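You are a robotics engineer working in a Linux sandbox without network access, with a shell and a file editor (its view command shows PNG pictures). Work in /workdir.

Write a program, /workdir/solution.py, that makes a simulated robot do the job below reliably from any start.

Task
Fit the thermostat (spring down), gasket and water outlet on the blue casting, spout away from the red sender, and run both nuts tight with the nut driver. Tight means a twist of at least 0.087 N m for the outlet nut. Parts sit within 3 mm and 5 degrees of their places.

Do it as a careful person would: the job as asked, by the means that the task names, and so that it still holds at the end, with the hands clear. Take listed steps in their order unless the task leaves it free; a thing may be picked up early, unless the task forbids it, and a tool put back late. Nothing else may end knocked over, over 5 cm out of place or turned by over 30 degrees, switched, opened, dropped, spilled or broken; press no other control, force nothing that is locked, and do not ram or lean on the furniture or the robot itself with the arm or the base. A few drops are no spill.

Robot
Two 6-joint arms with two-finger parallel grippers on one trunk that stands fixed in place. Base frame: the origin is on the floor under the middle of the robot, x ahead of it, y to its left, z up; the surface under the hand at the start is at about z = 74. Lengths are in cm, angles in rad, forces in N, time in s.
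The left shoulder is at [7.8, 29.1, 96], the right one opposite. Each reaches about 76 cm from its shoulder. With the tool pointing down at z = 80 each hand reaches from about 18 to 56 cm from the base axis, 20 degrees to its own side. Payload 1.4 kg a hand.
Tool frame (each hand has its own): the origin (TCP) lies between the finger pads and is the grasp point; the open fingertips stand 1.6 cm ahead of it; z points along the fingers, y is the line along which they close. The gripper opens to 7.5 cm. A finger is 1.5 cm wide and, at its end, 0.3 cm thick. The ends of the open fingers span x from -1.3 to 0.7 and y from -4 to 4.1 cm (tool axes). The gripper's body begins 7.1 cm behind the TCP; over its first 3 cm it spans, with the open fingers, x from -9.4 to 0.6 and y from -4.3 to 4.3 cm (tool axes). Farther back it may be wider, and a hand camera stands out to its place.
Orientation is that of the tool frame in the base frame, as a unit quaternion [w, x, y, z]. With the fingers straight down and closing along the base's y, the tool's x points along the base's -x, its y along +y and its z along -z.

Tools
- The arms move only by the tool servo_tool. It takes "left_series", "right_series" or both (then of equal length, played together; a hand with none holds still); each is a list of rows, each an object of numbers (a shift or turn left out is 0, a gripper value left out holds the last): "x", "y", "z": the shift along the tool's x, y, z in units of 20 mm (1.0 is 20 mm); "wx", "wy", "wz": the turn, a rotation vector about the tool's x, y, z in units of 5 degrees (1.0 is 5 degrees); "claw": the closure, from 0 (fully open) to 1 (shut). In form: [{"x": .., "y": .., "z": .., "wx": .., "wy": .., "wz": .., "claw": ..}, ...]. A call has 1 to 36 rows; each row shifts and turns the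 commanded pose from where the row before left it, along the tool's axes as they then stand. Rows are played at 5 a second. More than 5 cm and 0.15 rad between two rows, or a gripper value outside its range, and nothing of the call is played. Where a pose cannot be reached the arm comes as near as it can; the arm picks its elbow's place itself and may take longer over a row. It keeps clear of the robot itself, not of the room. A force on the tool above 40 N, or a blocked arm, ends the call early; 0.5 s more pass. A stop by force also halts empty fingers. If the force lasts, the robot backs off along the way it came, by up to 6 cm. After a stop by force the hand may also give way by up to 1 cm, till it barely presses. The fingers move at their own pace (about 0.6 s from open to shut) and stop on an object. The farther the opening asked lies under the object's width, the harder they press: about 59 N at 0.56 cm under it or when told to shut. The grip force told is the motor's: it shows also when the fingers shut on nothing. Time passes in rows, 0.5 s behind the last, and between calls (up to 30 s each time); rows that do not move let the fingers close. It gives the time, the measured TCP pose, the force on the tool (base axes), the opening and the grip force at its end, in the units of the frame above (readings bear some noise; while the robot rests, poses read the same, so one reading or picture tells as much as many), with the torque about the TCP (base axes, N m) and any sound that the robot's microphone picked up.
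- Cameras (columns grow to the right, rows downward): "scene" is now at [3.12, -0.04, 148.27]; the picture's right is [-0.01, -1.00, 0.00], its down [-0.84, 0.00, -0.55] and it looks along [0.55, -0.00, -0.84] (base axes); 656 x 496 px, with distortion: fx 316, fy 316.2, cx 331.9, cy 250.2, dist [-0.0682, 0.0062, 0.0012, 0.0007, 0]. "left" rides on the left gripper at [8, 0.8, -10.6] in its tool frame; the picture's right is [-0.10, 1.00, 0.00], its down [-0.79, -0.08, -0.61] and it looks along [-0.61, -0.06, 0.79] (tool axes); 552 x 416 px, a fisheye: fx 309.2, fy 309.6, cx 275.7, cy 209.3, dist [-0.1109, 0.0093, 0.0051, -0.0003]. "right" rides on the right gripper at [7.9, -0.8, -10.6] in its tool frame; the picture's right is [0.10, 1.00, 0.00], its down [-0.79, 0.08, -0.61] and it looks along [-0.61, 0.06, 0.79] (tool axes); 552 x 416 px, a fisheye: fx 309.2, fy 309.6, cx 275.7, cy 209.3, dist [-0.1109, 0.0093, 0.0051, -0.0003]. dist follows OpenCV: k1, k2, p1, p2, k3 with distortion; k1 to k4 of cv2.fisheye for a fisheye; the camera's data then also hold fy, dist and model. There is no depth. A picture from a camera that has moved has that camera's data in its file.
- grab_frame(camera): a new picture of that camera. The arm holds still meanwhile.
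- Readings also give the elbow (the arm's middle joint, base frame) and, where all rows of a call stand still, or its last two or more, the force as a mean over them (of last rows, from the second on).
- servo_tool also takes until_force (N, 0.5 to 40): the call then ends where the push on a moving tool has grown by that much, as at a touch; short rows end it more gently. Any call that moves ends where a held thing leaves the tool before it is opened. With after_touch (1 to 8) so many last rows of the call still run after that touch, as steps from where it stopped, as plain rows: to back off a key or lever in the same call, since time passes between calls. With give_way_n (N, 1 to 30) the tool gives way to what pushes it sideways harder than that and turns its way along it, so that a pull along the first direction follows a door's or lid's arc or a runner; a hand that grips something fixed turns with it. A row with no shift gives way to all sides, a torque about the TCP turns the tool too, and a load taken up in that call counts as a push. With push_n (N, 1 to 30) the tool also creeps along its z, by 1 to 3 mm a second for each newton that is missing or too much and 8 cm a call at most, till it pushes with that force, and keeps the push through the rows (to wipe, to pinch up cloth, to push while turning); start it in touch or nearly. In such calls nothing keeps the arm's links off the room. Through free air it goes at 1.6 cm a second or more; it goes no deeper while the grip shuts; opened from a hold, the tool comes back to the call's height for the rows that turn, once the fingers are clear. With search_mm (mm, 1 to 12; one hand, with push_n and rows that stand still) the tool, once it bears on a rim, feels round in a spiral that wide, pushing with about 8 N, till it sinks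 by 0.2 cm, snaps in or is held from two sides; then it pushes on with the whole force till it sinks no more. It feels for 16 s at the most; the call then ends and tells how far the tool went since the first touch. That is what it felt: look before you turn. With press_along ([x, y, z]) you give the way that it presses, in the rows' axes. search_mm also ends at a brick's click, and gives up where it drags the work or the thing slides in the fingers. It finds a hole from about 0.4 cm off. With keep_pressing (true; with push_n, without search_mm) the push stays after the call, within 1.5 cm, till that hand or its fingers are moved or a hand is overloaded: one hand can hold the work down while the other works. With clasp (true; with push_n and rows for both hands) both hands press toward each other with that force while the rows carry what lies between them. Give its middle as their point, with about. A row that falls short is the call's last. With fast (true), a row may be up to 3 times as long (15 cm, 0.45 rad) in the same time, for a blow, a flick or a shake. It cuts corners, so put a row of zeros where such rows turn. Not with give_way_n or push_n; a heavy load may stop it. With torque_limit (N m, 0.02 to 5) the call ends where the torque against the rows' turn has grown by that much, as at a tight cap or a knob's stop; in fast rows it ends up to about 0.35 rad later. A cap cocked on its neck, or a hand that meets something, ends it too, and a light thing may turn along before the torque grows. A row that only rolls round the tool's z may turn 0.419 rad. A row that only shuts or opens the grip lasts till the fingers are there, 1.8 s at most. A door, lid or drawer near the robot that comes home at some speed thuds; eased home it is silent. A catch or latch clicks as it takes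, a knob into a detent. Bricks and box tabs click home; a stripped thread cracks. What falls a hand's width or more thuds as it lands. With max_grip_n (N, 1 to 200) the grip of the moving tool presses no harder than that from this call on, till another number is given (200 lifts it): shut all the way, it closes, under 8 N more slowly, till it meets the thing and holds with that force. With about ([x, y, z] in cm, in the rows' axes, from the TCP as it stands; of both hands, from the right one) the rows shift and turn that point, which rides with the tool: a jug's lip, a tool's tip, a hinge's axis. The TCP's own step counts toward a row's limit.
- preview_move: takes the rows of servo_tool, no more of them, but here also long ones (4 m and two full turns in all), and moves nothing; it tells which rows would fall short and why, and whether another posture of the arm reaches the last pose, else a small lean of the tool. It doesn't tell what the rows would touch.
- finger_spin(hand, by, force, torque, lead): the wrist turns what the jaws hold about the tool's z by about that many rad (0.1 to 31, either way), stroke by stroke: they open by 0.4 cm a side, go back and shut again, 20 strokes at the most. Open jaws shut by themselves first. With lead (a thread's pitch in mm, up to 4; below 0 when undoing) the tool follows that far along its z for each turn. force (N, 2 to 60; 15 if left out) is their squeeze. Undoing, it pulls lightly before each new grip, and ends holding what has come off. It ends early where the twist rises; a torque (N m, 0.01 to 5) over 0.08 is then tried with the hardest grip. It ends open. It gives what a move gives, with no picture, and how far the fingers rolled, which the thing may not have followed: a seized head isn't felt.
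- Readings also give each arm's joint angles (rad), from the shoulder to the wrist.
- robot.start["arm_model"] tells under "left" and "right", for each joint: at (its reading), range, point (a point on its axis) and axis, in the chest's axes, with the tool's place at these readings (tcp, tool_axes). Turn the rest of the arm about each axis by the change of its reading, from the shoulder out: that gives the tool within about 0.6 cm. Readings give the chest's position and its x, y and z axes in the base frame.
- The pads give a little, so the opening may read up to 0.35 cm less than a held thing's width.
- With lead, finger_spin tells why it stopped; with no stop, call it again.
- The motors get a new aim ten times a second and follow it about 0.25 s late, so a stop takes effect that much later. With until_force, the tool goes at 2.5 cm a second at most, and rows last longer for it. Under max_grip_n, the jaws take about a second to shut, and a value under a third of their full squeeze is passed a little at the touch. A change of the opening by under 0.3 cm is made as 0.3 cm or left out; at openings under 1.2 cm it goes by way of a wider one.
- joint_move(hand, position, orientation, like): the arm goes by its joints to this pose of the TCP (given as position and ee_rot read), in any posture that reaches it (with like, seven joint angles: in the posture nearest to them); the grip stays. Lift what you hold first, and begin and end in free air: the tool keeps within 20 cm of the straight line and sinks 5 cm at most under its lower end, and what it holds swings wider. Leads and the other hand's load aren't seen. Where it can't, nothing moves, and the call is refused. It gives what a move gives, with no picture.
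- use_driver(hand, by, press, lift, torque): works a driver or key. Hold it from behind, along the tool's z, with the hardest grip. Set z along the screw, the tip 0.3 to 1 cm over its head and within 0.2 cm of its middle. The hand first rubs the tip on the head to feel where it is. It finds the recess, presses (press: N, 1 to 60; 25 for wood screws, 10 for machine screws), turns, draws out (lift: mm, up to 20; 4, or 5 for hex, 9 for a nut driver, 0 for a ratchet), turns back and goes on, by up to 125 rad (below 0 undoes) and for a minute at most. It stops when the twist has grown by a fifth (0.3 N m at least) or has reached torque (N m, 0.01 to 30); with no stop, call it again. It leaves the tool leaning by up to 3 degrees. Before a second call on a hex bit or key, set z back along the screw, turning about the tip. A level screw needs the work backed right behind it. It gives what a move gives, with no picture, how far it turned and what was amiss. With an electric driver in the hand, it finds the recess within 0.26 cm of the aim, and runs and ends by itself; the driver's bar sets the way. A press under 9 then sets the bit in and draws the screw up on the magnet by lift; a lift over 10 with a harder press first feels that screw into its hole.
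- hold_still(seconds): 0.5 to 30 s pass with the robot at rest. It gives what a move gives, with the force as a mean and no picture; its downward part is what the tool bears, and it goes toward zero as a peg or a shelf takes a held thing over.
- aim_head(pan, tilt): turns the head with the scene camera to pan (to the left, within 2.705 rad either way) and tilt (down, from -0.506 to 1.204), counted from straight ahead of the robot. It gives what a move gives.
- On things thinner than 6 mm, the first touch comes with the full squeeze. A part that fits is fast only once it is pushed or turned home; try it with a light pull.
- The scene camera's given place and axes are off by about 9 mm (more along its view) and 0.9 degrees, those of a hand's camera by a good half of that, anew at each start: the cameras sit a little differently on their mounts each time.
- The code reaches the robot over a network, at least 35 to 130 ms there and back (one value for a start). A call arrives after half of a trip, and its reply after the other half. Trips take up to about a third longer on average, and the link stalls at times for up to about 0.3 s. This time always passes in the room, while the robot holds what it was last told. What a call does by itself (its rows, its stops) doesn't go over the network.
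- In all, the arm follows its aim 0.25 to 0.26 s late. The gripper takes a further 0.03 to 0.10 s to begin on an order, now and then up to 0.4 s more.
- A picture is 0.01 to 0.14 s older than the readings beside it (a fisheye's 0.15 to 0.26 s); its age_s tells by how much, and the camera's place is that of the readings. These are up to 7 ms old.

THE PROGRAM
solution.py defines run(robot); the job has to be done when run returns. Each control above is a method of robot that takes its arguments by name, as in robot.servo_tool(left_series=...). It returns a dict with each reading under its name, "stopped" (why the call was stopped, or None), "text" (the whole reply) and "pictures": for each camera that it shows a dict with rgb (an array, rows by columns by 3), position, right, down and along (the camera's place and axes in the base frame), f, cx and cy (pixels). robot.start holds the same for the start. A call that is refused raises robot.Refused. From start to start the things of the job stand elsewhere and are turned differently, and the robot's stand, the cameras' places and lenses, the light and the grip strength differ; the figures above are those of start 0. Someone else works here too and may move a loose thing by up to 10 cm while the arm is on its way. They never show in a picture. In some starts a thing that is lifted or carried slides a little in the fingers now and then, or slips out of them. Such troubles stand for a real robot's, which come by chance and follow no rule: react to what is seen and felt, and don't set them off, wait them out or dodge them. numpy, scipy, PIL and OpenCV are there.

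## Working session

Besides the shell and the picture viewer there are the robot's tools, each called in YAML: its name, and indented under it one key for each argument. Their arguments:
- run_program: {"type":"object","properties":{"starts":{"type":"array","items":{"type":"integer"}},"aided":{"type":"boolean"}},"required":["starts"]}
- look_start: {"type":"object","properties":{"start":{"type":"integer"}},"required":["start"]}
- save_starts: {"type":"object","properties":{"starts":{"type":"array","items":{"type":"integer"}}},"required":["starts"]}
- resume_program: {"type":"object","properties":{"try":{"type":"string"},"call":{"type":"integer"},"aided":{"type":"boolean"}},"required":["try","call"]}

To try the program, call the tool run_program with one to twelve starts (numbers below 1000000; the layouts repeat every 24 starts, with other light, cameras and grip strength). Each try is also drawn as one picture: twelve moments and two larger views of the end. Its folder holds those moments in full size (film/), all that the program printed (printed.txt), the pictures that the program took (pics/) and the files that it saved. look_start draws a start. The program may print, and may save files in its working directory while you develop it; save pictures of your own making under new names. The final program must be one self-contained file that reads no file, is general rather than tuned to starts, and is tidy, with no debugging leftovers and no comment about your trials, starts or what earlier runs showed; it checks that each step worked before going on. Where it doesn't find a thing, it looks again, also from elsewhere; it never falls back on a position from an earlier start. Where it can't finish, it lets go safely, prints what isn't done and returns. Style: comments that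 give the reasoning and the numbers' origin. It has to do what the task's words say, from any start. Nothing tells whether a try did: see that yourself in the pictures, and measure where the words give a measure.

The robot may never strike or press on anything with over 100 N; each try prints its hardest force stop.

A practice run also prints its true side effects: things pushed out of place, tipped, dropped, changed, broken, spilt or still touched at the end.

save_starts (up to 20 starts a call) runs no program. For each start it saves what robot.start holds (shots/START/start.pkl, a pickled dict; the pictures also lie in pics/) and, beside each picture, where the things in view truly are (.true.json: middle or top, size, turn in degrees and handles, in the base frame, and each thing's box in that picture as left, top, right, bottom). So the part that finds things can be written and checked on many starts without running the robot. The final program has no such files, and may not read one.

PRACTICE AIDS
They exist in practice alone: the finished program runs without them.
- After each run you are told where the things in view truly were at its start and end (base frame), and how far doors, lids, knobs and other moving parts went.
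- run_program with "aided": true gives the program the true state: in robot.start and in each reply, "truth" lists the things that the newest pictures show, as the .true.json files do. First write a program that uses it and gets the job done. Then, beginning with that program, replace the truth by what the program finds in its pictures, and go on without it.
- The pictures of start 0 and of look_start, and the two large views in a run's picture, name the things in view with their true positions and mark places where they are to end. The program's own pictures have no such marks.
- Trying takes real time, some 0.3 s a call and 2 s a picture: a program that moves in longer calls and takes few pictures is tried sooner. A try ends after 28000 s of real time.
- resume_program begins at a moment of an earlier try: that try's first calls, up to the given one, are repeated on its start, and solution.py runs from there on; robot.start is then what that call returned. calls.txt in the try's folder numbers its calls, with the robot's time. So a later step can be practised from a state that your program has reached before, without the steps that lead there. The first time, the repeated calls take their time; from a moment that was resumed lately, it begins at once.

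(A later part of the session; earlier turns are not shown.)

run_program:
  starts: [24,27,32,53,43,60,61,62,63,64,65,66]
  aided: true

```text
start 24: the program ran to its end; ended at 1191 s after 434 calls; force stops 0; side effects: none; picture: runs/037_start24/film.png
truly, at the start (base frame, cm): brass wax thermostat middle [42.0, 14.5, 75.8], turned -161.0 degrees; outlet gasket middle [61.0, 34.0, 76.4], turned -90.0 degrees; water outlet middle [61.4, -8.0, 79.2], turned -90.0 degrees; outlet nut middle [42.5, -4.1, 74.4], turned -63.0 degrees; outlet nut middle [46.8, -15.0, 75.9], turned 66.0 degrees; water jacket casting middle [53.7, 13.0, 79.0], turned -90.0 degrees; thermostat parts board middle [59.5, 12.0, 76.2], turned -90.0 degrees; stubby nut driver middle [51.0, -17.0, 80.4], turned -90.0 degrees
truly, at the end (base frame, cm): outlet gasket middle [54.6, 11.9, 81.1], turned -90.0 degrees; water outlet middle [55.8, 11.9, 84.9], turned -90.0 degrees; outlet nut middle [54.6, 7.3, 82.3], turned -71.0 degrees; stubby nut driver middle [51.1, -17.1, 80.4], turned -78.0 degrees
DONE

start 27: the program ran to its end; ended at 1210 s after 458 calls; force stops 0; side effects: none; picture: runs/037_start27/film.png
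truly, at the start (base frame, cm): brass wax thermostat middle [38.2, 24.3, 75.8], turned 94.0 degrees; outlet gasket middle [56.0, 24.0, 76.4], turned -90.0 degrees; water outlet middle [56.6, -20.7, 79.2], turned 71.0 degrees; outlet nut middle [37.7, 8.0, 74.4], turned -149.0 degrees; outlet nut middle [38.2, 5.3, 74.4], turned -157.0 degrees; water jacket casting middle [48.7, 3.0, 79.0], turned -90.0 degrees; stubby nut driver middle [46.0, -27.0, 80.4], turned -90.0 degrees; thermostat parts board middle [54.5, 2.0, 76.2], turned -90.0 degrees
truly, at the end (base frame, cm): outlet gasket middle [49.6, 1.9, 81.1], turned -90.0 degrees; water outlet middle [50.9, 2.0, 84.9], turned -90.0 degrees; outlet nut middle [49.6, 6.6, 82.3], turned 142.0 degrees; outlet nut middle [49.6, -2.6, 82.3], turned 169.0 degrees; stubby nut driver middle [46.1, -27.0, 80.4], turned -137.0 degrees
DONE

start 32: the program ran to its end; ended at 1150 s after 410 calls; force stops 0; side effects: none; picture: runs/037_start32/film.png
truly, at the start (base frame, cm): brass wax thermostat middle [36.3, 25.8, 75.8], turned -45.0 degrees; outlet gasket middle [56.0, 29.0, 76.4], turned -90.0 degrees; water outlet middle [60.5, -11.4, 79.2], turned 87.0 degrees; outlet nut middle [42.3, -16.6, 75.9], turned -29.0 degrees; outlet nut middle [35.6, 15.7, 74.4], turned 137.0 degrees; water jacket casting middle [48.7, 8.0, 79.0], turned -90.0 degrees; stubby nut driver middle [46.0, -22.0, 80.4], turned -90.0 degrees; thermostat parts board middle [54.5, 7.0, 76.2], turned -90.0 degrees
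truly, at the end (base frame, cm): outlet gasket middle [49.6, 7.1, 81.1], turned -90.0 degrees; water outlet middle [50.8, 7.1, 84.9], turned -90.0 degrees; outlet nut middle [49.4, 2.4, 82.3], turned -22.0 degrees; stubby nut driver middle [46.0, -22.1, 80.4], turned -78.0 degrees
DONE

start 53: the program ran to its end; ended at 1136 s after 416 calls; force stops 0; side effects: none; picture: runs/037_start53/film.png
truly, at the start (base frame, cm): brass wax thermostat middle [37.2, 9.3, 75.8], turned 2.0 degrees; outlet gasket middle [56.0, 29.0, 76.4], turned -90.0 degrees; water outlet middle [63.4, 7.9, 79.2], turned 174.0 degrees; outlet nut middle [40.0, 18.3, 75.9], turned -30.0 degrees; outlet nut middle [39.8, -1.1, 75.9], turned 134.0 degrees; stubby nut driver middle [46.0, -22.0, 80.4], turned -90.0 degrees; water jacket casting middle [48.7, 8.0, 79.0], turned -90.0 degrees; thermostat parts board middle [54.5, 7.0, 76.2], turned -90.0 degrees
truly, at the end (base frame, cm): outlet gasket middle [49.6, 6.9, 81.1], turned -91.0 degrees; water outlet middle [50.9, 6.9, 84.9], turned -90.0 degrees; outlet nut middle [49.5, 2.3, 82.3], turned -48.0 degrees; stubby nut driver middle [46.0, -22.1, 80.4], turned -137.0 degrees
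Trying again, since the left arm was stopped: stopped in row 9 (left hand): the held thing left the tool; the commanded pose is now the measured one.
DONE

start 43: the program ran to its end; ended at 1182 s after 429 calls; force stops 0; side effects: none; picture: runs/037_start43/film.png
truly, at the start (base frame, cm): brass wax thermostat middle [35.1, 11.0, 75.8], turned 113.0 degrees; outlet gasket middle [56.0, 29.0, 76.4], turned -90.0 degrees; water outlet middle [56.5, -15.7, 79.2], turned 40.0 degrees; outlet nut middle [38.4, 22.6, 74.4], turned -70.0 degrees; outlet nut middle [46.2, -16.5, 75.9], turned -25.0 degrees; stubby nut driver middle [46.0, -22.0, 80.4], turned -90.0 degrees; water jacket casting middle [48.7, 8.0, 79.0], turned -90.0 degrees; thermostat parts board middle [54.5, 7.0, 76.2], turned -90.0 degrees
truly, at the end (base frame, cm): outlet gasket middle [49.5, 7.0, 81.1], turned -90.0 degrees; water outlet middle [51.0, 7.0, 84.9], turned -91.0 degrees; outlet nut middle [49.5, 2.4, 82.3], turned 37.0 degrees; stubby nut driver middle [46.0, -22.0, 80.4], turned -138.0 degrees
DONE

start 60: the program ran to its end; ended at 1175 s after 429 calls; force stops 0; side effects: none; picture: runs/037_start60/film.png
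truly, at the start (base frame, cm): brass wax thermostat middle [35.2, 6.4, 75.8], turned -57.0 degrees; outlet gasket middle [56.0, 24.0, 76.4], turned -90.0 degrees; water outlet middle [54.7, -16.5, 79.2], turned 143.0 degrees; outlet nut middle [37.7, -6.9, 74.4], turned 80.0 degrees; outlet nut middle [37.0, -21.2, 74.4], turned -21.0 degrees; stubby nut driver middle [46.0, -27.0, 80.4], turned -90.0 degrees; water jacket casting middle [48.7, 3.0, 79.0], turned -90.0 degrees; thermostat parts board middle [54.5, 2.0, 76.2], turned -90.0 degrees
truly, at the end (base frame, cm): outlet gasket middle [49.5, 2.1, 81.1], turned -90.0 degrees; water outlet middle [50.8, 2.1, 84.9], turned -90.0 degrees; outlet nut middle [49.5, -2.6, 82.3], turned 99.0 degrees; outlet nut middle [49.5, 6.6, 82.3], turned -71.0 degrees; stubby nut driver middle [46.0, -27.0, 80.4], turned -146.0 degrees
DONE

start 61: the program ran to its end; ended at 1153 s after 422 calls; force stops 0; side effects: none; picture: runs/037_start61/film.png
truly, at the start (base frame, cm): brass wax thermostat middle [37.0, 17.2, 75.8], turned 142.0 degrees; outlet gasket middle [56.0, 24.0, 76.4], turned -90.0 degrees; water outlet middle [56.4, -18.0, 79.2], turned -90.0 degrees; outlet nut middle [35.7, -16.5, 74.4], turned -121.0 degrees; outlet nut middle [37.5, -6.1, 74.4], turned -31.0 degrees; stubby nut driver middle [46.0, -27.0, 80.4], turned -90.0 degrees; water jacket casting middle [48.7, 3.0, 79.0], turned -90.0 degrees; thermostat parts board middle [54.5, 2.0, 76.2], turned -90.0 degrees
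truly, at the end (base frame, cm): outlet gasket middle [49.6, 2.0, 81.1], turned -91.0 degrees; water outlet middle [50.8, 2.0, 84.9], turned -90.0 degrees; outlet nut middle [49.5, -2.6, 82.3], turned -142.0 degrees; outlet nut middle [49.5, 6.6, 82.3], turned -40.0 degrees; stubby nut driver middle [46.0, -27.0, 80.4], turned -147.0 degrees
Trying again, since the left arm was stopped: stopped in row 4 (left hand): the held thing left the tool; the commanded pose is now the measured one.
DONE

start 62: the program ran to its end; ended at 1214 s after 436 calls; force stops 0; side effects: none; picture: runs/037_start62/film.png
truly, at the start (base frame, cm): brass wax thermostat middle [36.5, 19.9, 75.8], turned -121.0 degrees; outlet gasket middle [56.0, 24.0, 76.4], turned -90.0 degrees; water outlet middle [62.3, -13.1, 79.2], turned 164.0 degrees; outlet nut middle [37.7, 5.5, 74.4], turned 88.0 degrees; outlet nut middle [41.8, -23.9, 75.9], turned 62.0 degrees; stubby nut driver middle [46.0, -27.0, 80.4], turned -90.0 degrees; water jacket casting middle [48.7, 3.0, 79.0], turned -90.0 degrees; thermostat parts board middle [54.5, 2.0, 76.2], turned -90.0 degrees
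truly, at the end (base frame, cm): outlet gasket middle [49.6, 2.0, 81.1], turned -90.0 degrees; water outlet middle [50.9, 1.9, 84.9], turned -90.0 degrees; outlet nut middle [49.5, 6.6, 82.3], turned 47.0 degrees; outlet nut middle [49.5, -2.6, 82.3], turned 47.0 degrees; stubby nut driver middle [46.0, -27.0, 80.4], turned -86.0 degrees
Trying again, since the outlet has slid in the fingers.
DONE

start 63: the program ran to its end; ended at 1273 s after 466 calls; force stops 0; side effects: none; picture: runs/037_start63/film.png
truly, at the start (base frame, cm): brass wax thermostat middle [43.3, 31.3, 77.3], turned -140.0 degrees; outlet gasket middle [56.0, 29.0, 76.4], turned -90.0 degrees; water outlet middle [61.0, -10.5, 79.2], turned 116.0 degrees; outlet nut middle [37.7, -17.9, 74.4], turned -141.0 degrees; outlet nut middle [47.6, -16.7, 75.9], turned -54.0 degrees; water jacket casting middle [48.7, 8.0, 79.0], turned -90.0 degrees; thermostat parts board middle [54.5, 7.0, 76.2], turned -90.0 degrees; stubby nut driver middle [46.0, -22.0, 80.4], turned -90.0 degrees
truly, at the end (base frame, cm): outlet gasket middle [49.5, 7.1, 81.1], turned -89.0 degrees; water outlet middle [50.8, 7.0, 84.9], turned -90.0 degrees; outlet nut middle [49.6, 11.6, 82.3], turned -136.0 degrees; outlet nut middle [49.5, 2.4, 82.3], turned -21.0 degrees; stubby nut driver middle [46.1, -22.0, 80.4], turned -18.0 degrees
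Trying again, since the left arm was stopped: stopped in row 7 (left hand): the held thing left the tool; the commanded pose is now the measured one.
DONE

start 64: the program ran to its end; ended at 1099 s after 393 calls; force stops 0; side effects: none; picture: runs/037_start64/film.png
truly, at the start (base frame, cm): brass wax thermostat middle [35.0, 0.3, 75.8], turned -89.0 degrees; outlet gasket middle [56.0, 19.0, 76.4], turned -90.0 degrees; water outlet middle [62.5, -10.4, 79.2], turned -81.0 degrees; outlet nut middle [37.7, -19.1, 74.4], turned -133.0 degrees; outlet nut middle [44.6, -16.0, 75.9], turned 104.0 degrees; stubby nut driver middle [46.0, -32.0, 80.4], turned -90.0 degrees; water jacket casting middle [48.6, -2.0, 79.0], turned -90.0 degrees; thermostat parts board middle [54.5, -3.0, 76.2], turned -90.0 degrees
truly, at the end (base frame, cm): brass wax thermostat middle [49.6, -3.1, 80.1], turned -112.0 degrees; outlet gasket middle [49.6, -2.9, 81.1], turned -90.0 degrees; water outlet middle [50.9, -2.9, 84.9], turned -90.0 degrees; outlet nut middle [49.6, 1.6, 82.3], turned -134.0 degrees; outlet nut middle [49.6, -7.6, 82.3], turned 155.0 degrees; stubby nut driver middle [46.0, -32.0, 80.4], turned -89.0 degrees
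DONE

start 65: the program ran to its end; ended at 1206 s after 451 calls; force stops 0; side effects: none; picture: runs/037_start65/film.png
truly, at the start (base frame, cm): brass wax thermostat middle [46.9, 21.3, 77.3], turned 104.0 degrees; outlet gasket middle [56.0, 19.0, 76.4], turned -90.0 degrees; water outlet middle [57.8, -23.3, 79.2], turned 144.0 degrees; outlet nut middle [36.0, -24.3, 74.4], turned 104.0 degrees; outlet nut middle [38.6, -2.9, 74.4], turned -25.0 degrees; water jacket casting middle [48.6, -2.0, 79.0], turned -90.0 degrees; stubby nut driver middle [46.0, -32.0, 80.4], turned -90.0 degrees; thermostat parts board middle [54.5, -3.0, 76.2], turned -90.0 degrees
truly, at the end (base frame, cm): outlet gasket middle [49.5, -2.9, 81.1], turned -90.0 degrees; water outlet middle [50.9, -3.0, 84.9], turned -90.0 degrees; outlet nut middle [49.5, 1.6, 82.3], turned 106.0 degrees; outlet nut middle [49.5, -7.6, 82.3], turned -85.0 degrees; stubby nut driver middle [46.0, -32.0, 80.4], turned -87.0 degrees
Trying again, since the left arm was stopped: stopped in row 10 (left hand): the held thing left the tool; the commanded pose is now the measured one.
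DONE

start 66: the program ran to its end; ended at 1124 s after 391 calls; force stops 0; side effects: none; picture: runs/037_start66/film.png
truly, at the start (base frame, cm): brass wax thermostat middle [35.9, -10.9, 75.9], turned -135.0 degrees; outlet gasket middle [56.0, 24.0, 76.4], turned -90.0 degrees; water outlet middle [61.8, -0.4, 79.2], turned -72.0 degrees; outlet nut middle [44.0, -17.4, 75.9], turned 82.0 degrees; outlet nut middle [42.7, -21.2, 75.9], turned 94.0 degrees; stubby nut driver middle [46.0, -27.0, 80.4], turned -90.0 degrees; water jacket casting middle [48.7, 3.0, 79.0], turned -90.0 degrees; thermostat parts board middle [54.5, 2.0, 76.2], turned -90.0 degrees
truly, at the end (base frame, cm): outlet gasket middle [49.5, 2.0, 81.1], turned -90.0 degrees; water outlet middle [50.8, 2.0, 84.9], turned -90.0 degrees; outlet nut middle [49.6, 6.6, 82.3], turned 79.0 degrees; outlet nut middle [49.5, -2.6, 82.3], turned 96.0 degrees; stubby nut driver middle [46.0, -27.0, 80.4], turned -147.0 degrees
DONE
```

```bash
cd /workdir; for d in runs/037_*; do echo "$d hooks $(grep -c 'hook_in True' $d/log.txt)/$(grep -c ' hook_in ' $d/log.txt) poor $(grep -c POOR $d/log.txt) pickF $(grep -c 'pick .* False' $d/log.txt) rubs $(grep -c rubbed $d/log.txt) find $(grep -c FIND $d/log.txt) stops $(grep -c 'STOP \[' $d/log.txt) | $(grep '^real' $d/log.txt | cut -c1-20) | $(grep -h ' drive' $d/log.txt | grep -v 'nut driver' | sed 's/.*drive \([0-9]*\) .* \([^ ]* *[^ ]*\)\] open.*/\1:\2/' | tr '\n' ';')"; done; grep -h " held " runs/037_*/log.txt | awk '{for(i=1;i<=NF;i++) if($i=="m"){m=$(i+1); if($(i+2)>m)m=$(i+2); if($(i+3)!="dg" && $(i+3)>m)m=$(i+3); if(m<0.62) print}}' | cut -c1-150; grep -h "check" runs/037_*/log.txt | awk '{for(i=1;i<=NF;i++)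 if($i=="m" && $(i+1)<0.68) print}' | cut -c1-130; grep -h " see_nut" runs/037_*/log.txt | cut -c1-90
```

```text
runs/037_start24 hooks 3/7 poor 4 pickF 1 rubs 8 find 0 stops 0 | real 2785 cpu 85 {'c | 73:0.47;73:0.41;
runs/037_start27 hooks 3/3 poor 0 pickF 0 rubs 10 find 0 stops 2 | real 2758 cpu 84 {'c | 74:0.61;73:0.54;
runs/037_start32 hooks 3/3 poor 0 pickF 0 rubs 6 find 0 stops 2 | real 2552 cpu 81 {'c | 73:0.38;73:0.47;
runs/037_start43 hooks 3/4 poor 0 pickF 0 rubs 6 find 0 stops 2 | real 2631 cpu 84 {'c | 74:0.72;73:0.42;
runs/037_start53 hooks 3/3 poor 0 pickF 0 rubs 6 find 1 stops 0 | real 2700 cpu 71 {'c | 73:0.38;74:;
runs/037_start60 hooks 3/3 poor 3 pickF 0 rubs 7 find 0 stops 2 | real 2755 cpu 85 {'c | 75:0.71;73:0.52;
runs/037_start61 hooks 3/3 poor 0 pickF 0 rubs 6 find 1 stops 0 | real 2711 cpu 80 {'c | 74:0.53;73:0.49;
runs/037_start62 hooks 3/3 poor 3 pickF 0 rubs 7 find 0 stops 3 | real 2828 cpu 109 {' | 73:0.41;73:0.35;
runs/037_start63 hooks 4/4 poor 1 pickF 0 rubs 7 find 1 stops 2 | real 2826 cpu 90 {'c | 73:;73:0.41;
runs/037_start64 hooks 3/3 poor 1 pickF 0 rubs 7 find 0 stops 0 | real 2765 cpu 82 {'c | 73:0.46;73:0.36;
runs/037_start65 hooks 3/3 poor 4 pickF 1 rubs 6 find 1 stops 3 | real 2813 cpu 97 {'c | 73:;73:0.37;
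runs/037_start66 hooks 3/3 poor 2 pickF 0 rubs 6 find 0 stops 1 | real 2709 cpu 93 {'c | 74:0.58;73:0.39;
[85]   held [  5.93 -17.31  -1.17] y-130 t0.8 m 0.61 0.57 0.58 dg [ 0.03  0.02 -0.01] F [ 6.   1.5 -2.9]  true [  5.  -18.3   2.5] y-130 t0
[158]   held [0.03 4.42 2.16] y60 t0.5 m 0.00 0.00 0.00 dg [0.01 0.01 0.03] F [ 4.   1.7 -1.1]  true [-10.9   0.1  -6.6] y65 t0
[117]  check outlet [-0.07 -0.07  0.14] y0 t0.4 m 0.65  true [ 1.3 -0.1  3.9] y0 t0
[293]  see_nut [0.   4.6  1.36] y21 t0.0  true [0.  4.5 1.3] y137 t0
[395]  see_nut [ 0.   -4.6   1.32] y23 t0.0  true [ 0.1 -4.7  1.3] y18 t0
[339]  see_nut [0.   4.6  1.29] y-4 t0.0  true [0.1 4.6 1.3] y-127 t0
[441]  see_nut [ 0.   -4.6   1.33] y17 t0.0  true [ 0.1 -4.6  1.3] y-100 t0
[290]  see_nut [0.   4.6  1.35] y21 t0.0  true [0.  4.6 1.3] y-162 t0
[392]  see_nut [ 0.   -4.6   1.32] y8 t0.0  true [-0.1 -4.6  1.3] y67 t0
[296]  see_nut [0.   4.6  1.33] y-9 t0.0  true [0.1 4.6 1.3] y-70 t0
[309]  see_nut [ 0.   -4.6   1.79] y34 t0.0  true [ 0.  -4.6  1.9] y152 t0
[411]  see_nut [ 0.   -4.6   1.31] y5 t0.0  true [ 0.  -4.6  1.3] y127 t0
[294]  see_nut [0.  4.6 1.3] y18 t0.0  true [0.  4.5 1.3] y-162 t0
[398]  see_nut [ 0.   -4.6   1.36] y40 t0.0  true [ 0.  -4.7  1.3] y42 t0
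[310]  see_nut [0.   4.6  1.31] y23 t0.0  true [0.  4.6 1.3] y18 t0
[412]  see_nut [ 0.   -4.6   1.35] y12 t0.0  true [ 0.  -4.6  1.3] y-171 t0
[301]  see_nut [0.   4.6  1.37] y45 t0.0  true [0.  4.6 1.3] y49 t0
[405]  see_nut [ 0.   -4.6   1.39] y9 t0.0  true [ 0.  -4.6  1.3] y-51 t0
[317]  see_nut [0.   4.6  1.36] y18 t0.0  true [0.  4.6 1.3] y137 t0
[419]  see_nut [ 0.   -4.6   1.41] y20 t0.0  true [ 0.  -4.6  1.3] y137 t0
[346]  see_nut [0.   4.6  1.36] y17 t0.0  true [0.1 4.6 1.3] y-45 t0
[448]  see_nut [ 0.   -4.6   1.33] y63 t0.0  true [ 0.  -4.6  1.3] y68 t0
[275]  see_nut [0.   4.6  1.32] y18 t0.0  true [0.  4.6 1.3] y-44 t0
[376]  see_nut [ 0.   -4.6   1.38] y7 t0.0  true [ 0.1 -4.6  1.3] y-114 t0
[332]  see_nut [0.   4.6  1.39] y20 t0.0  true [0.  4.6 1.3] y-163 t0
[434]  see_nut [ 0.  -4.6  1.4] y4 t0.0  true [ 0.  -4.6  1.3] y4 t0
[272]  see_nut [0.   4.6  1.38] y48 t0.0  true [0.  4.6 1.3] y168 t0
[374]  see_nut [ 0.   -4.6   1.37] y4 t0.0  true [ 0.  -4.6  1.3] y-173 t0
```

```bash
cd /workdir && sed -n '/== 5/,$p' runs/037_start24/log.txt | cut -c1-150 | grep -v "look jump" | grep -n "hook_in\|POOR\|==" ; grep -B6 -A8 "m 0.00 0.00" runs/037_*/log.txt | cut -d- -f2- | cut -c1-150; grep -h -B3 -A1 "POOR" runs/037_start{60,62,65}/log.txt | cut -c1-120 | head -50
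```

```text
1:== 5 tightening the left nut call 171 t=354 real 865
11:[201]  hook_in True
16:== 6 tightening the right nut call 293 t=742 real 1791
20:[303]  hook_in True
25:== 7 putting the nut driver back call 395 t=1093 real 2615
30:[406]  hook_in False
31:[406]  hook_in False
36:[417]  hook_in False
37:[417]  hook_in False
41:[427]  hook_in True
[142]  plan nut right pen 0.0 lean 32 q [  11.   15.   62. -112.   -1.   -2.] -> [ 35.  43. -11. -64.  14.  22.] goal
[152]   held [-13.66 -21.38  -2.15] y9 t1.1 m 0.90 0.97 dg [-0.01 -0.04 -0.  ] F [ 0.9  0.6 -2.1]  true [-13.7 -21.5  -2.1] y-168 t0
[152]  pick nut True 0.91
[154]   look jump right [-0.41  0.12 -0.19] 0.73
[154]   held [-0.6   4.46  4.25] y60 t0.6 m 0.84 0.81 dg [0.   0.01 0.02] F [1.  1.1 1.8]  true [-0.7  4.3  4.3] y-117 t1
[156]   held [-0.35  4.47  2.46] y60 t5.8 m 0.65 0.82 dg [-0.15 -0.01  0.05] F [-6.  -3.1  1.3]  true [-0.4  4.5  2.5] y-117 t1
1.1]  true [-10.9   0.1  -6.6] y65 t0
[161]  rubbed 0.25 6 [-0.16  4.49  1.69] y60 t0.6
[163]   look jump right [-0.13 -0.16 -0.31] 0.68
[163]   held [-0.12  4.55  1.92] y30 t0.1 m 0.95 0.97 dg [ 0.01 -0.01  0.03] F [ 0.9  1.3 -8.5]  true [-0.1  4.6  1.9] y-149 t0
[168]  check nut [-0.01  4.62  1.91] y31 t0.9 m 0.95  true [-0.1  4.6  1.9] y-149 t0
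== 4 starting the right nut call 168 t=343 real 749
[168]  plan nut right pen 3.0 lean 8 q [ 40.  45.   3. -57.  -4. -32.] -> [ 46.  38.  15. -64.  -0.  -1.] STOP [-16.     0.    -6.56] y45 t0.0
[170]  spot nut [-11.75   0.01  -6.56] y4 t0.0  true [-16.   -0.5  -6.5] y62 t0
[170]  plan nut right pen 0.0 lean 24 q [ 44.  36.  21. -78. -15. -38.] -> [ 27.  38.  -5. -60.   6.  12.] goal
[46]  check thermostat [ 0.06 -0.05 -0.15] y0 t1.7 m 0.89  true [ 0.   0.  -0.9] y26 t0
== 1 fitting the gasket call 46 t=93 real 179
[46]  plan gasket left pen 0.0 lean 22 q [ -6.  53. -16. -44. -20. -66.] -> [-33.  49. -21. -44. -13. -37.] goal
[48]   POOR LOOK left 0.57 566
[48]  spot gasket [ 6.53 22.05 -4.61] y-0 t0.1  true [ 6.5 22.  -4.6] y0 t0
[48]  plan gasket left pen 0.0 lean 23 q [ -6.  53. -16. -45. -20. -66.] -> [-33.  49. -21. -44. -13. -37.] goal
[50]   POOR LOOK left 0.56 500
[58]   held [ 6.37 22.37 -0.22] y7 t1.9 m 0.90 0.89 dg [-0.13  0.27  0.13] F [-0.1 -0.5 -2.3]  true [ 6.4 22.3 -0.3] y6 
--
[124]   look jump left [ 0.25  0.12 -0.31] 0.65
[124]  spot nut [-12.55 -23.24  -6.57] y6 t0.1  true [-12.5 -23.2  -6.6] y68 t0
[124]  plan nut left pen 0.0 lean 40 q [-59.  62. -24. -76.   3.   2.] -> [-31.  33.   9. -78.  13.  14.] goal
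[126]   POOR LOOK left 0.60 133
[131]   look jump left [-0.07  0.13 -0.23] 0.70
--
[122]   look jump left [0.35 0.18 0.2 ] 0.73
  FAIL the outlet has slid in the fingers
[122]   held [ 0.86 -0.23  1.25] y3 t20.9 m 0.29 0.41 0.80 dg [-0.91  0.03  0.3 ] F [ 5.9 -4.   8.2]  true [ 3.5 -0.2  4
[127]   POOR LOOK left 0.54 602
[127]   held [-0.05 -0.13  1.54] y-1 t1.2 m 0.68 0.68 0.69 dg [ 0.   -0.01  0.  ] F [ 2.1 -0.8 -2.3]  true [ 1.4 -0.2  5
[129]   POOR LOOK left 0.55 619
[129]   held [-0.06 -0.08  1.69] y-1 t0.8 m 0.68 0.68 0.68 dg [ 0. -0.  0.] F [ 4.4 -2.8 -3.5]  true [ 1.4 -0.1  5.3] y0
[133]  rubbed 0.25 5 [-0.    0.14  0.07] y0 t0.1
[134]   POOR LOOK left 0.60 483
[134]   held [-0.02 -0.07  0.17] y0 t0.4 m 0.74 0.74 0.74 dg [-0.01 -0.    0.  ] F [ 1.  -2.2  1.4]  true [ 1.4 -0.1  3.
--
[47]  check thermostat [-0.03 -0.07 -0.13] y-30 t1.3 m 0.90  true [ 0.  -0.1 -0.9] y166 t0
== 1 fitting the gasket call 47 t=95 real 192
[47]  plan gasket left pen 0.0 lean 22 q [-12.  49. -10. -54. -18. -52.] -> [-39.  51. -26. -48. -11. -25.] goal
[49]   POOR LOOK left 0.60 617
[49]  spot gasket [ 6.52 22.05 -4.6 ] y-0 t0.1  true [ 6.5 22.  -4.6] y0 t0
[49]  plan gasket left pen 0.0 lean 23 q [-12.  49.  -9. -55. -19. -53.] -> [-39.  51. -26. -48. -11. -25.] goal
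[51]   POOR LOOK left 0.57 521
[58] STOPPED stopped in row 10 (left hand): the held thing left the tool; the commanded pose is now the measured one
--
[65]  spot gasket [ 6.1  22.11 -4.69] y3 t0.2  true [ 6.1 22.1 -4.6] y2 t0
[67]  spot gasket [ 6.09 22.11 -4.67] y3 t0.3  true [ 6.1 22.1 -4.6] y2 t0
[67]  plan gasket left pen 0.0 lean 23 q [-12.  48.  -7. -57. -18. -49.] -> [-39.  52. -26. -48. -11. -25.] goal
[69]   POOR LOOK left 0.59 621
[69]  spot gasket [ 6.08 22.13 -4.57] y3 t0.3  true [ 6.1 22.1 -4.6] y2 t0
[69]  plan gasket left pen 0.0 lean 22 q [-12.  48.  -7. -57. -18. -49.] -> [-39.  51. -26. -48. -11. -25.] goal
[71]   POOR LOOK left 0.58 555
[79]   held [ 5.93 22.48 -0.33] y11 t1.5 m 0.89 0.87 dg [-0.12  0.27  0.05] F [ 2.5 -0.4 -3. ]  true [ 6.  22.4 -0.4] y1
```

```bash
cd /workdir && sed -n '/== 7/,$p' runs/037_start24/log.txt | cut -c1-160; sed -n '/== 2/,/== 3/p' runs/037_start62/log.txt | cut -c1-160 | tail -16;  for d in runs/037_*; do sed -n '/== 7/,$p' $d/log.txt | grep -B1 "hook_in True" | grep held | cut -c1-150; done
```

```text
== 7 putting the nut driver back call 395 t=1093 real 2615
[397]   look jump left [ 0.16  0.18 -0.21] 0.95
[397]   held [ -3.44 -28.75  -0.24] y11 t13.6 m 0.84 0.85 dg [ 0.    0.02 -0.  ] F [-0.6  0.6  2.6]  true [ -4.1 -28.    4.5] y15 t14
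[399]   held [ -3.27 -29.18  -1.39] y10 t15.2 m 0.84 0.84 dg [ 0.01 -0.   -0.  ] F [ 0.4 -0.1  1.8]  true [ -4.  -28.3   3.3] y15 t15
[404]   held [ -3.29 -29.56  -2.46] y10 t0.3 m 0.86 0.88 dg [ 0.01  0.19 -0.  ] F [-5.1  4.9  5.1]  true [ -3.3 -29.6   2.4] y13 t1
[406]  lifted [ -2.27 -30.59   0.18] y8 t2.6 F [ 2.9 -2.2 -0.8]
[406]  hook_in False
[406]  hook_in False
[408]   look jump left [-0.07 -0.02 -0.27] 0.89
[408]   held [ -3.41 -29.23  -2.1 ] y10 t9.5 m 0.81 0.82 dg [ 0.    0.03 -0.  ] F [ 4.3 -4.2 -2.3]  true [ -3.9 -28.7   2.7] y13 t10
[410]   held [ -3.26 -29.29  -1.9 ] y10 t10.1 m 0.83 0.85 dg [-0.   -0.02  0.  ] F [ 4.8 -4.7 -2.8]  true [ -3.7 -28.7   2.9] y13 t10
[415]   held [ -2.86 -29.54  -2.45] y10 t1.9 m 0.86 0.86 dg [ 0.   -0.01  0.  ] F [-6.4  6.8  5. ]  true [ -2.9 -29.4   2.4] y13 t2
[417]  lifted [ -1.76 -30.6    0.11] y8 t4.0 F [-4.2  3.1 -0.9]
[417]  hook_in False
[417]  hook_in False
[419]   look jump left [-0.12 -0.04 -0.26] 0.89
[419]   held [ -3.54 -28.93  -2.25] y10 t9.7 m 0.82 0.82 dg [ 0.03 -0.05 -0.01] F [ 5.4 -5.5 -3.1]  true [ -4.  -28.4   2.5] y11 t10
[421]   held [ -3.39 -28.92  -2.05] y10 t9.8 m 0.80 0.80 dg [ 0.01  0.   -0.  ] F [ 0.2 -0.2 -3.1]  true [ -3.9 -28.3   2.7] y11 t10
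[427]   held [ -3.49 -28.87  -4.06] y10 t0.5 m 0.88 0.89 dg [-0.    0.03 -0.01] F [-3.9  3.4  1.3]  true [ -3.4 -28.9   0.8] y11 t1
[427]  hook_in True
[429]   held [ -3.45 -28.93  -5.46] y10 t0.7 m 0.86 0.87 dg [0.01 0.01 0.01] F [-6.   5.6  4.1]  true [ -3.4 -29.   -0.6] y11 t1
[433]   look jump left [-0.15 -0.08 -0.19] 0.92
[433]  check nut driver [ -3.49 -28.99  -5.47] y12 t0.5 m 0.74  true [ -3.4 -29.1  -0.6] y11 t0
real 2785 cpu 85 {'cpu_costs': 3, 'cpu_travel': 2, 'cpu_look': 33, 'cpu_spot': 10, 'cpu_plan': 3, 'cpu_lift': 0, 'cpu_pick': 12, 'cpu_rub': 1, 'cpu_hook_in': 9,
[113]  pick outlet True 5.14
[115]   held [-0.51 -0.26  3.71] y-0 t3.5 m 0.88 0.88 dg [-0.1   0.01 -0.04] F [-8.2  5.3 -2.7]  true [ 1.1 -0.3  7.4] y0 t4
[117]   held [-0.19  0.09  1.6 ] y0 t1.1 m 0.87 0.87 dg [-0. -0.  0.] F [ 1.   0.3 -2.3]  true [1.3 0.1 5.3] y0 t1
[121]  rubbed 0.25 5 [ 1.42 -0.43  0.81] y1 t3.4
[122]   look jump left [0.35 0.18 0.2 ] 0.73
  FAIL the outlet has slid in the fingers
[122]   held [ 0.86 -0.23  1.25] y3 t20.9 m 0.29 0.41 0.80 dg [-0.91  0.03  0.3 ] F [ 5.9 -4.   8.2]  true [ 3.5 -0.2  4.3] y2 t21
[127]   POOR LOOK left 0.54 602
[127]   held [-0.05 -0.13  1.54] y-1 t1.2 m 0.68 0.68 0.69 dg [ 0.   -0.01  0.  ] F [ 2.1 -0.8 -2.3]  true [ 1.4 -0.2  5.2] y0 t1
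[129]   POOR LOOK left 0.55 619
[129]   held [-0.06 -0.08  1.69] y-1 t0.8 m 0.68 0.68 0.68 dg [ 0. -0.  0.] F [ 4.4 -2.8 -3.5]  true [ 1.4 -0.1  5.3] y0 t1
[133]  rubbed 0.25 5 [-0.    0.14  0.07] y0 t0.1
[134]   POOR LOOK left 0.60 483
[134]   held [-0.02 -0.07  0.17] y0 t0.4 m 0.74 0.74 0.74 dg [-0.01 -0.    0.  ] F [ 1.  -2.2  1.4]  true [ 1.4 -0.1  3.9] y0 t0
[138]  check outlet [ 0.03 -0.06  0.18] y0 t0.1 m 0.87  true [ 1.4 -0.1  3.9] y0 t0
== 3 starting the left nut call 138 t=283 real 639
[427]   held [ -3.49 -28.87  -4.06] y10 t0.5 m 0.88 0.89 dg [-0.    0.03 -0.01] F [-3.9  3.4  1.3]  true [ -3.4 -28.9   0.8] y11 t1
[451]   held [ -3.6  -29.01  -3.81] y10 t0.4 m 0.91 0.90 dg [ 0.1  -0.01 -0.02] F [-0.4 -1.4  1.5]  true [ -3.6 -29.1   1.1] y-47 t1
[402]   held [ -3.59 -28.97  -3.9 ] y10 t0.1 m 0.94 0.94 dg [ 0.01 -0.01 -0.01] F [1.1 0.  1.3]  true [ -3.6 -29.    1. ] y11 t0
[421]   held [ -3.55 -29.    -3.64] y10 t0.8 m 0.88 0.89 dg [ 0.02 -0.03  0.01] F [-4.4  5.6  1.1]  true [ -3.6 -29.    1.2] y-48 t1
[408]   held [ -3.55 -28.96  -3.95] y10 t0.3 m 0.91 0.91 dg [ 0.05 -0.04  0.  ] F [-0.1 -0.8  0.5]  true [ -3.6 -29.    0.9] y-47 t1
[422]   held [ -3.57 -29.04  -3.79] y1 t0.7 m 0.85 0.84 dg [ 0.07 -0.06 -0.01] F [-3.5 -1.   1.5]  true [ -3.6 -29.    1.1] y-56 t1
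[415]   held [ -3.56 -29.    -3.66] y0 t0.3 m 0.91 0.90 dg [-0.   -0.02 -0.  ] F [0.9 1.1 2.1]  true [ -3.6 -29.    1.2] y-56 t0
[429]   held [ -3.62 -29.04  -3.65] y0 t0.3 m 0.86 0.88 dg [ 0.03 -0.01 -0.01] F [0.  0.1 1.9]  true [ -3.6 -29.1   1.2] y4 t1
[458]   held [ -3.56 -28.94  -3.69] y-50 t0.2 m 0.92 0.93 dg [ 0.03  0.02 -0.  ] F [-2.8  3.   2.2]  true [ -3.6 -29.    1.2] y72 t0
[386]   held [ -3.57 -28.92  -3.81] y-0 t0.4 m 0.88 0.88 dg [ 0.01  0.07 -0.01] F [ 0.1 -0.7  2.2]  true [ -3.6 -29.    1.1] y0 t0
[444]   held [ -3.49 -28.96  -3.72] y-1 t0.8 m 0.87 0.87 dg [0.01 0.05 0.  ] F [-0.4 -0.8  1.7]  true [ -3.5 -29.1   1.2] y2 t1
[384]   held [ -3.61 -29.02  -3.75] y0 t0.5 m 0.87 0.87 dg [-0.08  0.    0.01] F [-2.  -1.4  0.7]  true [ -3.6 -29.1   1.1] y-57 t0
```

```bash
cd /workdir && for d in runs/02[4-9]_* runs/03[0-7]_*; do [ -f $d/log.txt ] && awk -v d=$d '/^==/{step=$3" "$4" "$5" "$6} /STOPPED|has slid/{print d, step, $0}' $d/log.txt | sed 's/ call.*\[/ [/; s/the held thing.*//; s/runs\///' | cut -c1-110; done; grep -h "pick gasket" runs/03[37]_*/log.txt | awk '{printf "%s ", $NF}'; echo; grep -h -B1 "pick gasket" runs/037_*/log.txt | grep held | cut -c1-140
```

```text
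030_start1 tightening the left nut [160] STOPPED stopped in row 6 (right hand): 
030_start19 starting the left nut [158] STOPPED stopped in row 5 (left hand): 
030_start20 the gasket [58] STOPPED stopped in row 5 (left hand): 
030_start4 the gasket [75] STOPPED stopped in row 8 (left hand): 
030_start5 the gasket [57] STOPPED stopped in row 6 (left hand): 
030_start5 the outlet [97] STOPPED stopped in row 7 (left hand): 
031_start24 the gasket [65] STOPPED stopped in row 8 (left hand): 
031_start25 the gasket [62] STOPPED stopped in row 10 (left hand): 
031_start25 the gasket [137] STOPPED stopped in row 7 (right hand): 
031_start28 the gasket [57] STOPPED stopped in row 4 (left hand): 
031_start28 starting the right nut   FAIL the nut driver has slid in the fingers
031_start30 the gasket [66] STOPPED stopped in row 6 (left hand): 
031_start31 starting the right nut   FAIL the nut driver has slid in the fingers
031_start32 starting the right nut   FAIL the nut driver has slid in the fingers
031_start32 starting the right nut   FAIL the nut driver has slid in the fingers
031_start33 the gasket [67] STOPPED stopped in row 6 (left hand): 
031_start33 the gasket [85] STOPPED stopped in row 5 (left hand): 
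031_start34 starting the right nut   FAIL the nut driver has slid in the fingers
031_start34 starting the right nut   FAIL the nut driver has slid in the fingers
031_start34 starting the right nut   FAIL the nut driver has slid in the fingers
031_start34 starting the right nut   FAIL the nut driver has slid in the fingers
031_start34 starting the right nut   FAIL the nut driver has slid in the fingers
031_start34 starting the right nut   FAIL the nut driver has slid in the fingers
031_start43 starting the right nut   FAIL the nut driver has slid in the fingers
031_start43 starting the right nut   FAIL the nut driver has slid in the fingers
031_start43 starting the right nut   FAIL the nut driver has slid in the fingers
031_start43 starting the right nut   FAIL the nut driver has slid in the fingers
031_start43 starting the right nut   FAIL the nut driver has slid in the fingers
031_start44 starting the left nut [114] STOPPED stopped in row 2 (left hand): 
031_start44 starting the left nut [129] STOPPED stopped in row 1 (left hand): 
031_start44 starting the left nut [144] STOPPED stopped in row 2 (left hand): 
031_start44 starting the left nut [159] STOPPED stopped in row 1 (left hand): 
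031_start44 starting the right nut   FAIL the nut driver has slid in the fingers
031_start44 starting the right nut   FAIL the nut driver has slid in the fingers
032_start0  [43] STOPPED stopped in row 3 (left hand): 
032_start1  [45] STOPPED stopped in row 3 (left hand): 
032_start18  [47] STOPPED stopped in row 2 (left hand): 
032_start19  [73] STOPPED stopped in row 3 (left hand): 
032_start2  [45] STOPPED stopped in row 3 (left hand): 
032_start21  [45] STOPPED stopped in row 3 (left hand): 
032_start9  [31] STOPPED stopped in row 9 (left hand): 
033_start28 fitting the gasket [75] STOPPED stopped in row 21 (left hand): 
033_start28 starting the left nut   FAIL the nut has slid in the fingers
033_start33 starting the right nut [161] STOPPED stopped in row 3 (right hand): 
033_start34 tightening the right nut [368] STOPPED stopped in row 5 (left hand): 
033_start53 fitting the gasket [62] STOPPED stopped in row 7 (left hand): 
033_start53 tightening the left nut [306] STOPPED stopped in row 6 (left hand): 
033_start9 fitting the gasket [59] STOPPED stopped in row 4 (left hand): 
033_start9 fitting the gasket [76] STOPPED stopped in row 12 (left hand): 
033_start9 starting the right nut [206] STOPPED stopped in row 1 (right hand): 
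033_start9 starting the right nut [218] STOPPED stopped in row 4 (right hand): 
037_start53 fitting the gasket [57] STOPPED stopped in row 9 (left hand): 
037_start61 fitting the gasket [58] STOPPED stopped in row 4 (left hand): 
037_start62 fitting the outlet call   FAIL the outlet has slid in the fingers
037_start63 tightening the left nut [192] STOPPED stopped in row 7 (left hand): 
037_start65 fitting the gasket [58] STOPPED stopped in row 10 (left hand): 
1.23 1.22 1.25 1.23 2.3 1.23 1.17 1.24 1.22 1.25 1.24 1.2 1.21 1.17 1.16 1.14 1.2 2.3 1.14 1.28 1.25 1.19 1.24 1.14 1.19 1.16 1.13 1.22 1.25 1.14 1.22 
[70]   held [ 6.69 22.51 -0.47] y12 t1.0 m 0.76 0.73 0.73 dg [-0.13  0.23  0.06] F [ 0.8  0.2 -2. ]  true [ 6.8 22.3 -0.5] y11 t0
[66]   held [ 6.39 22.11 -0.15] y1 t0.8 m 0.92 0.94 dg [-0.02  0.02  0.36] F [ 0.8 -0.2 -2.2]  true [ 6.4 22.  -0.2] y0 t0
[56]   held [ 6.27 22.37 -0.11] y8 t0.1 m 0.93 0.92 dg [-0.14  0.29  0.24] F [ 7.4  0.5 -1.3]  true [ 6.3 22.3 -0.2] y8 t0
[59]   held [ 6.38 22.42 -0.21] y7 t1.4 m 0.95 0.95 dg [-0.18  0.4   0.28] F [11.2  0.6 -1.9]  true [ 6.4 22.3 -0.2] y6 t1
[56]   held [ 6.31 22.25 -0.32] y5 t0.5 m 0.95 0.95 dg [-0.08  0.19  0.05] F [ 0.7  0.7 -2.7]  true [ 6.3 22.2 -0.4] y4 t0
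[80]   held [12.39 14.87 -1.32] y57 t1.2 m 0.82 0.81 dg [-0.01  0.02  0.03] F [-1.1  1.3 -2.1]  true [12.5 14.9 -1.3] y57 t1
[58]   held [ 6.37 22.37 -0.22] y7 t1.9 m 0.90 0.89 dg [-0.13  0.27  0.13] F [-0.1 -0.5 -2.3]  true [ 6.4 22.3 -0.3] y6 t2
[76]   held [ 6.07 22.62 -0.34] y13 t0.2 m 0.92 0.92 dg [-0.14  0.36  0.05] F [ 2.2  0.4 -2.6]  true [ 6.1 22.5 -0.4] y13 t0
[59]   held [ 6.52 22.41 -0.17] y7 t2.6 m 0.93 0.92 dg [-0.09  0.21  0.22] F [ 1.9  0.2 -1.1]  true [ 6.6 22.3 -0.3] y6 t2
[52]   held [ 6.16 22.39 -0.35] y6 t0.7 m 0.94 0.93 dg [-0.18  0.41  0.07] F [ 1.4  0.5 -2.9]  true [ 6.2 22.3 -0.5] y6 t1
[67]   held [ 6.44 22.16 -0.24] y1 t1.5 m 0.89 0.90 dg [-0.06  0.11  0.12] F [-0.1 -0.3 -2.3]  true [ 6.5 22.  -0.3] y0 t2
[79]   held [ 5.93 22.48 -0.33] y11 t1.5 m 0.89 0.87 dg [-0.12  0.27  0.05] F [ 2.5 -0.4 -3. ]  true [ 6.  22.4 -0.4] y11 t1
[57]   held [ 6.24 22.21 -0.33] y2 t0.3 m 0.90 0.90 dg [-0.05  0.14  0.1 ] F [ 2.6 -0.8 -1.9]  true [ 6.3 22.1 -0.4] y2 t1
```

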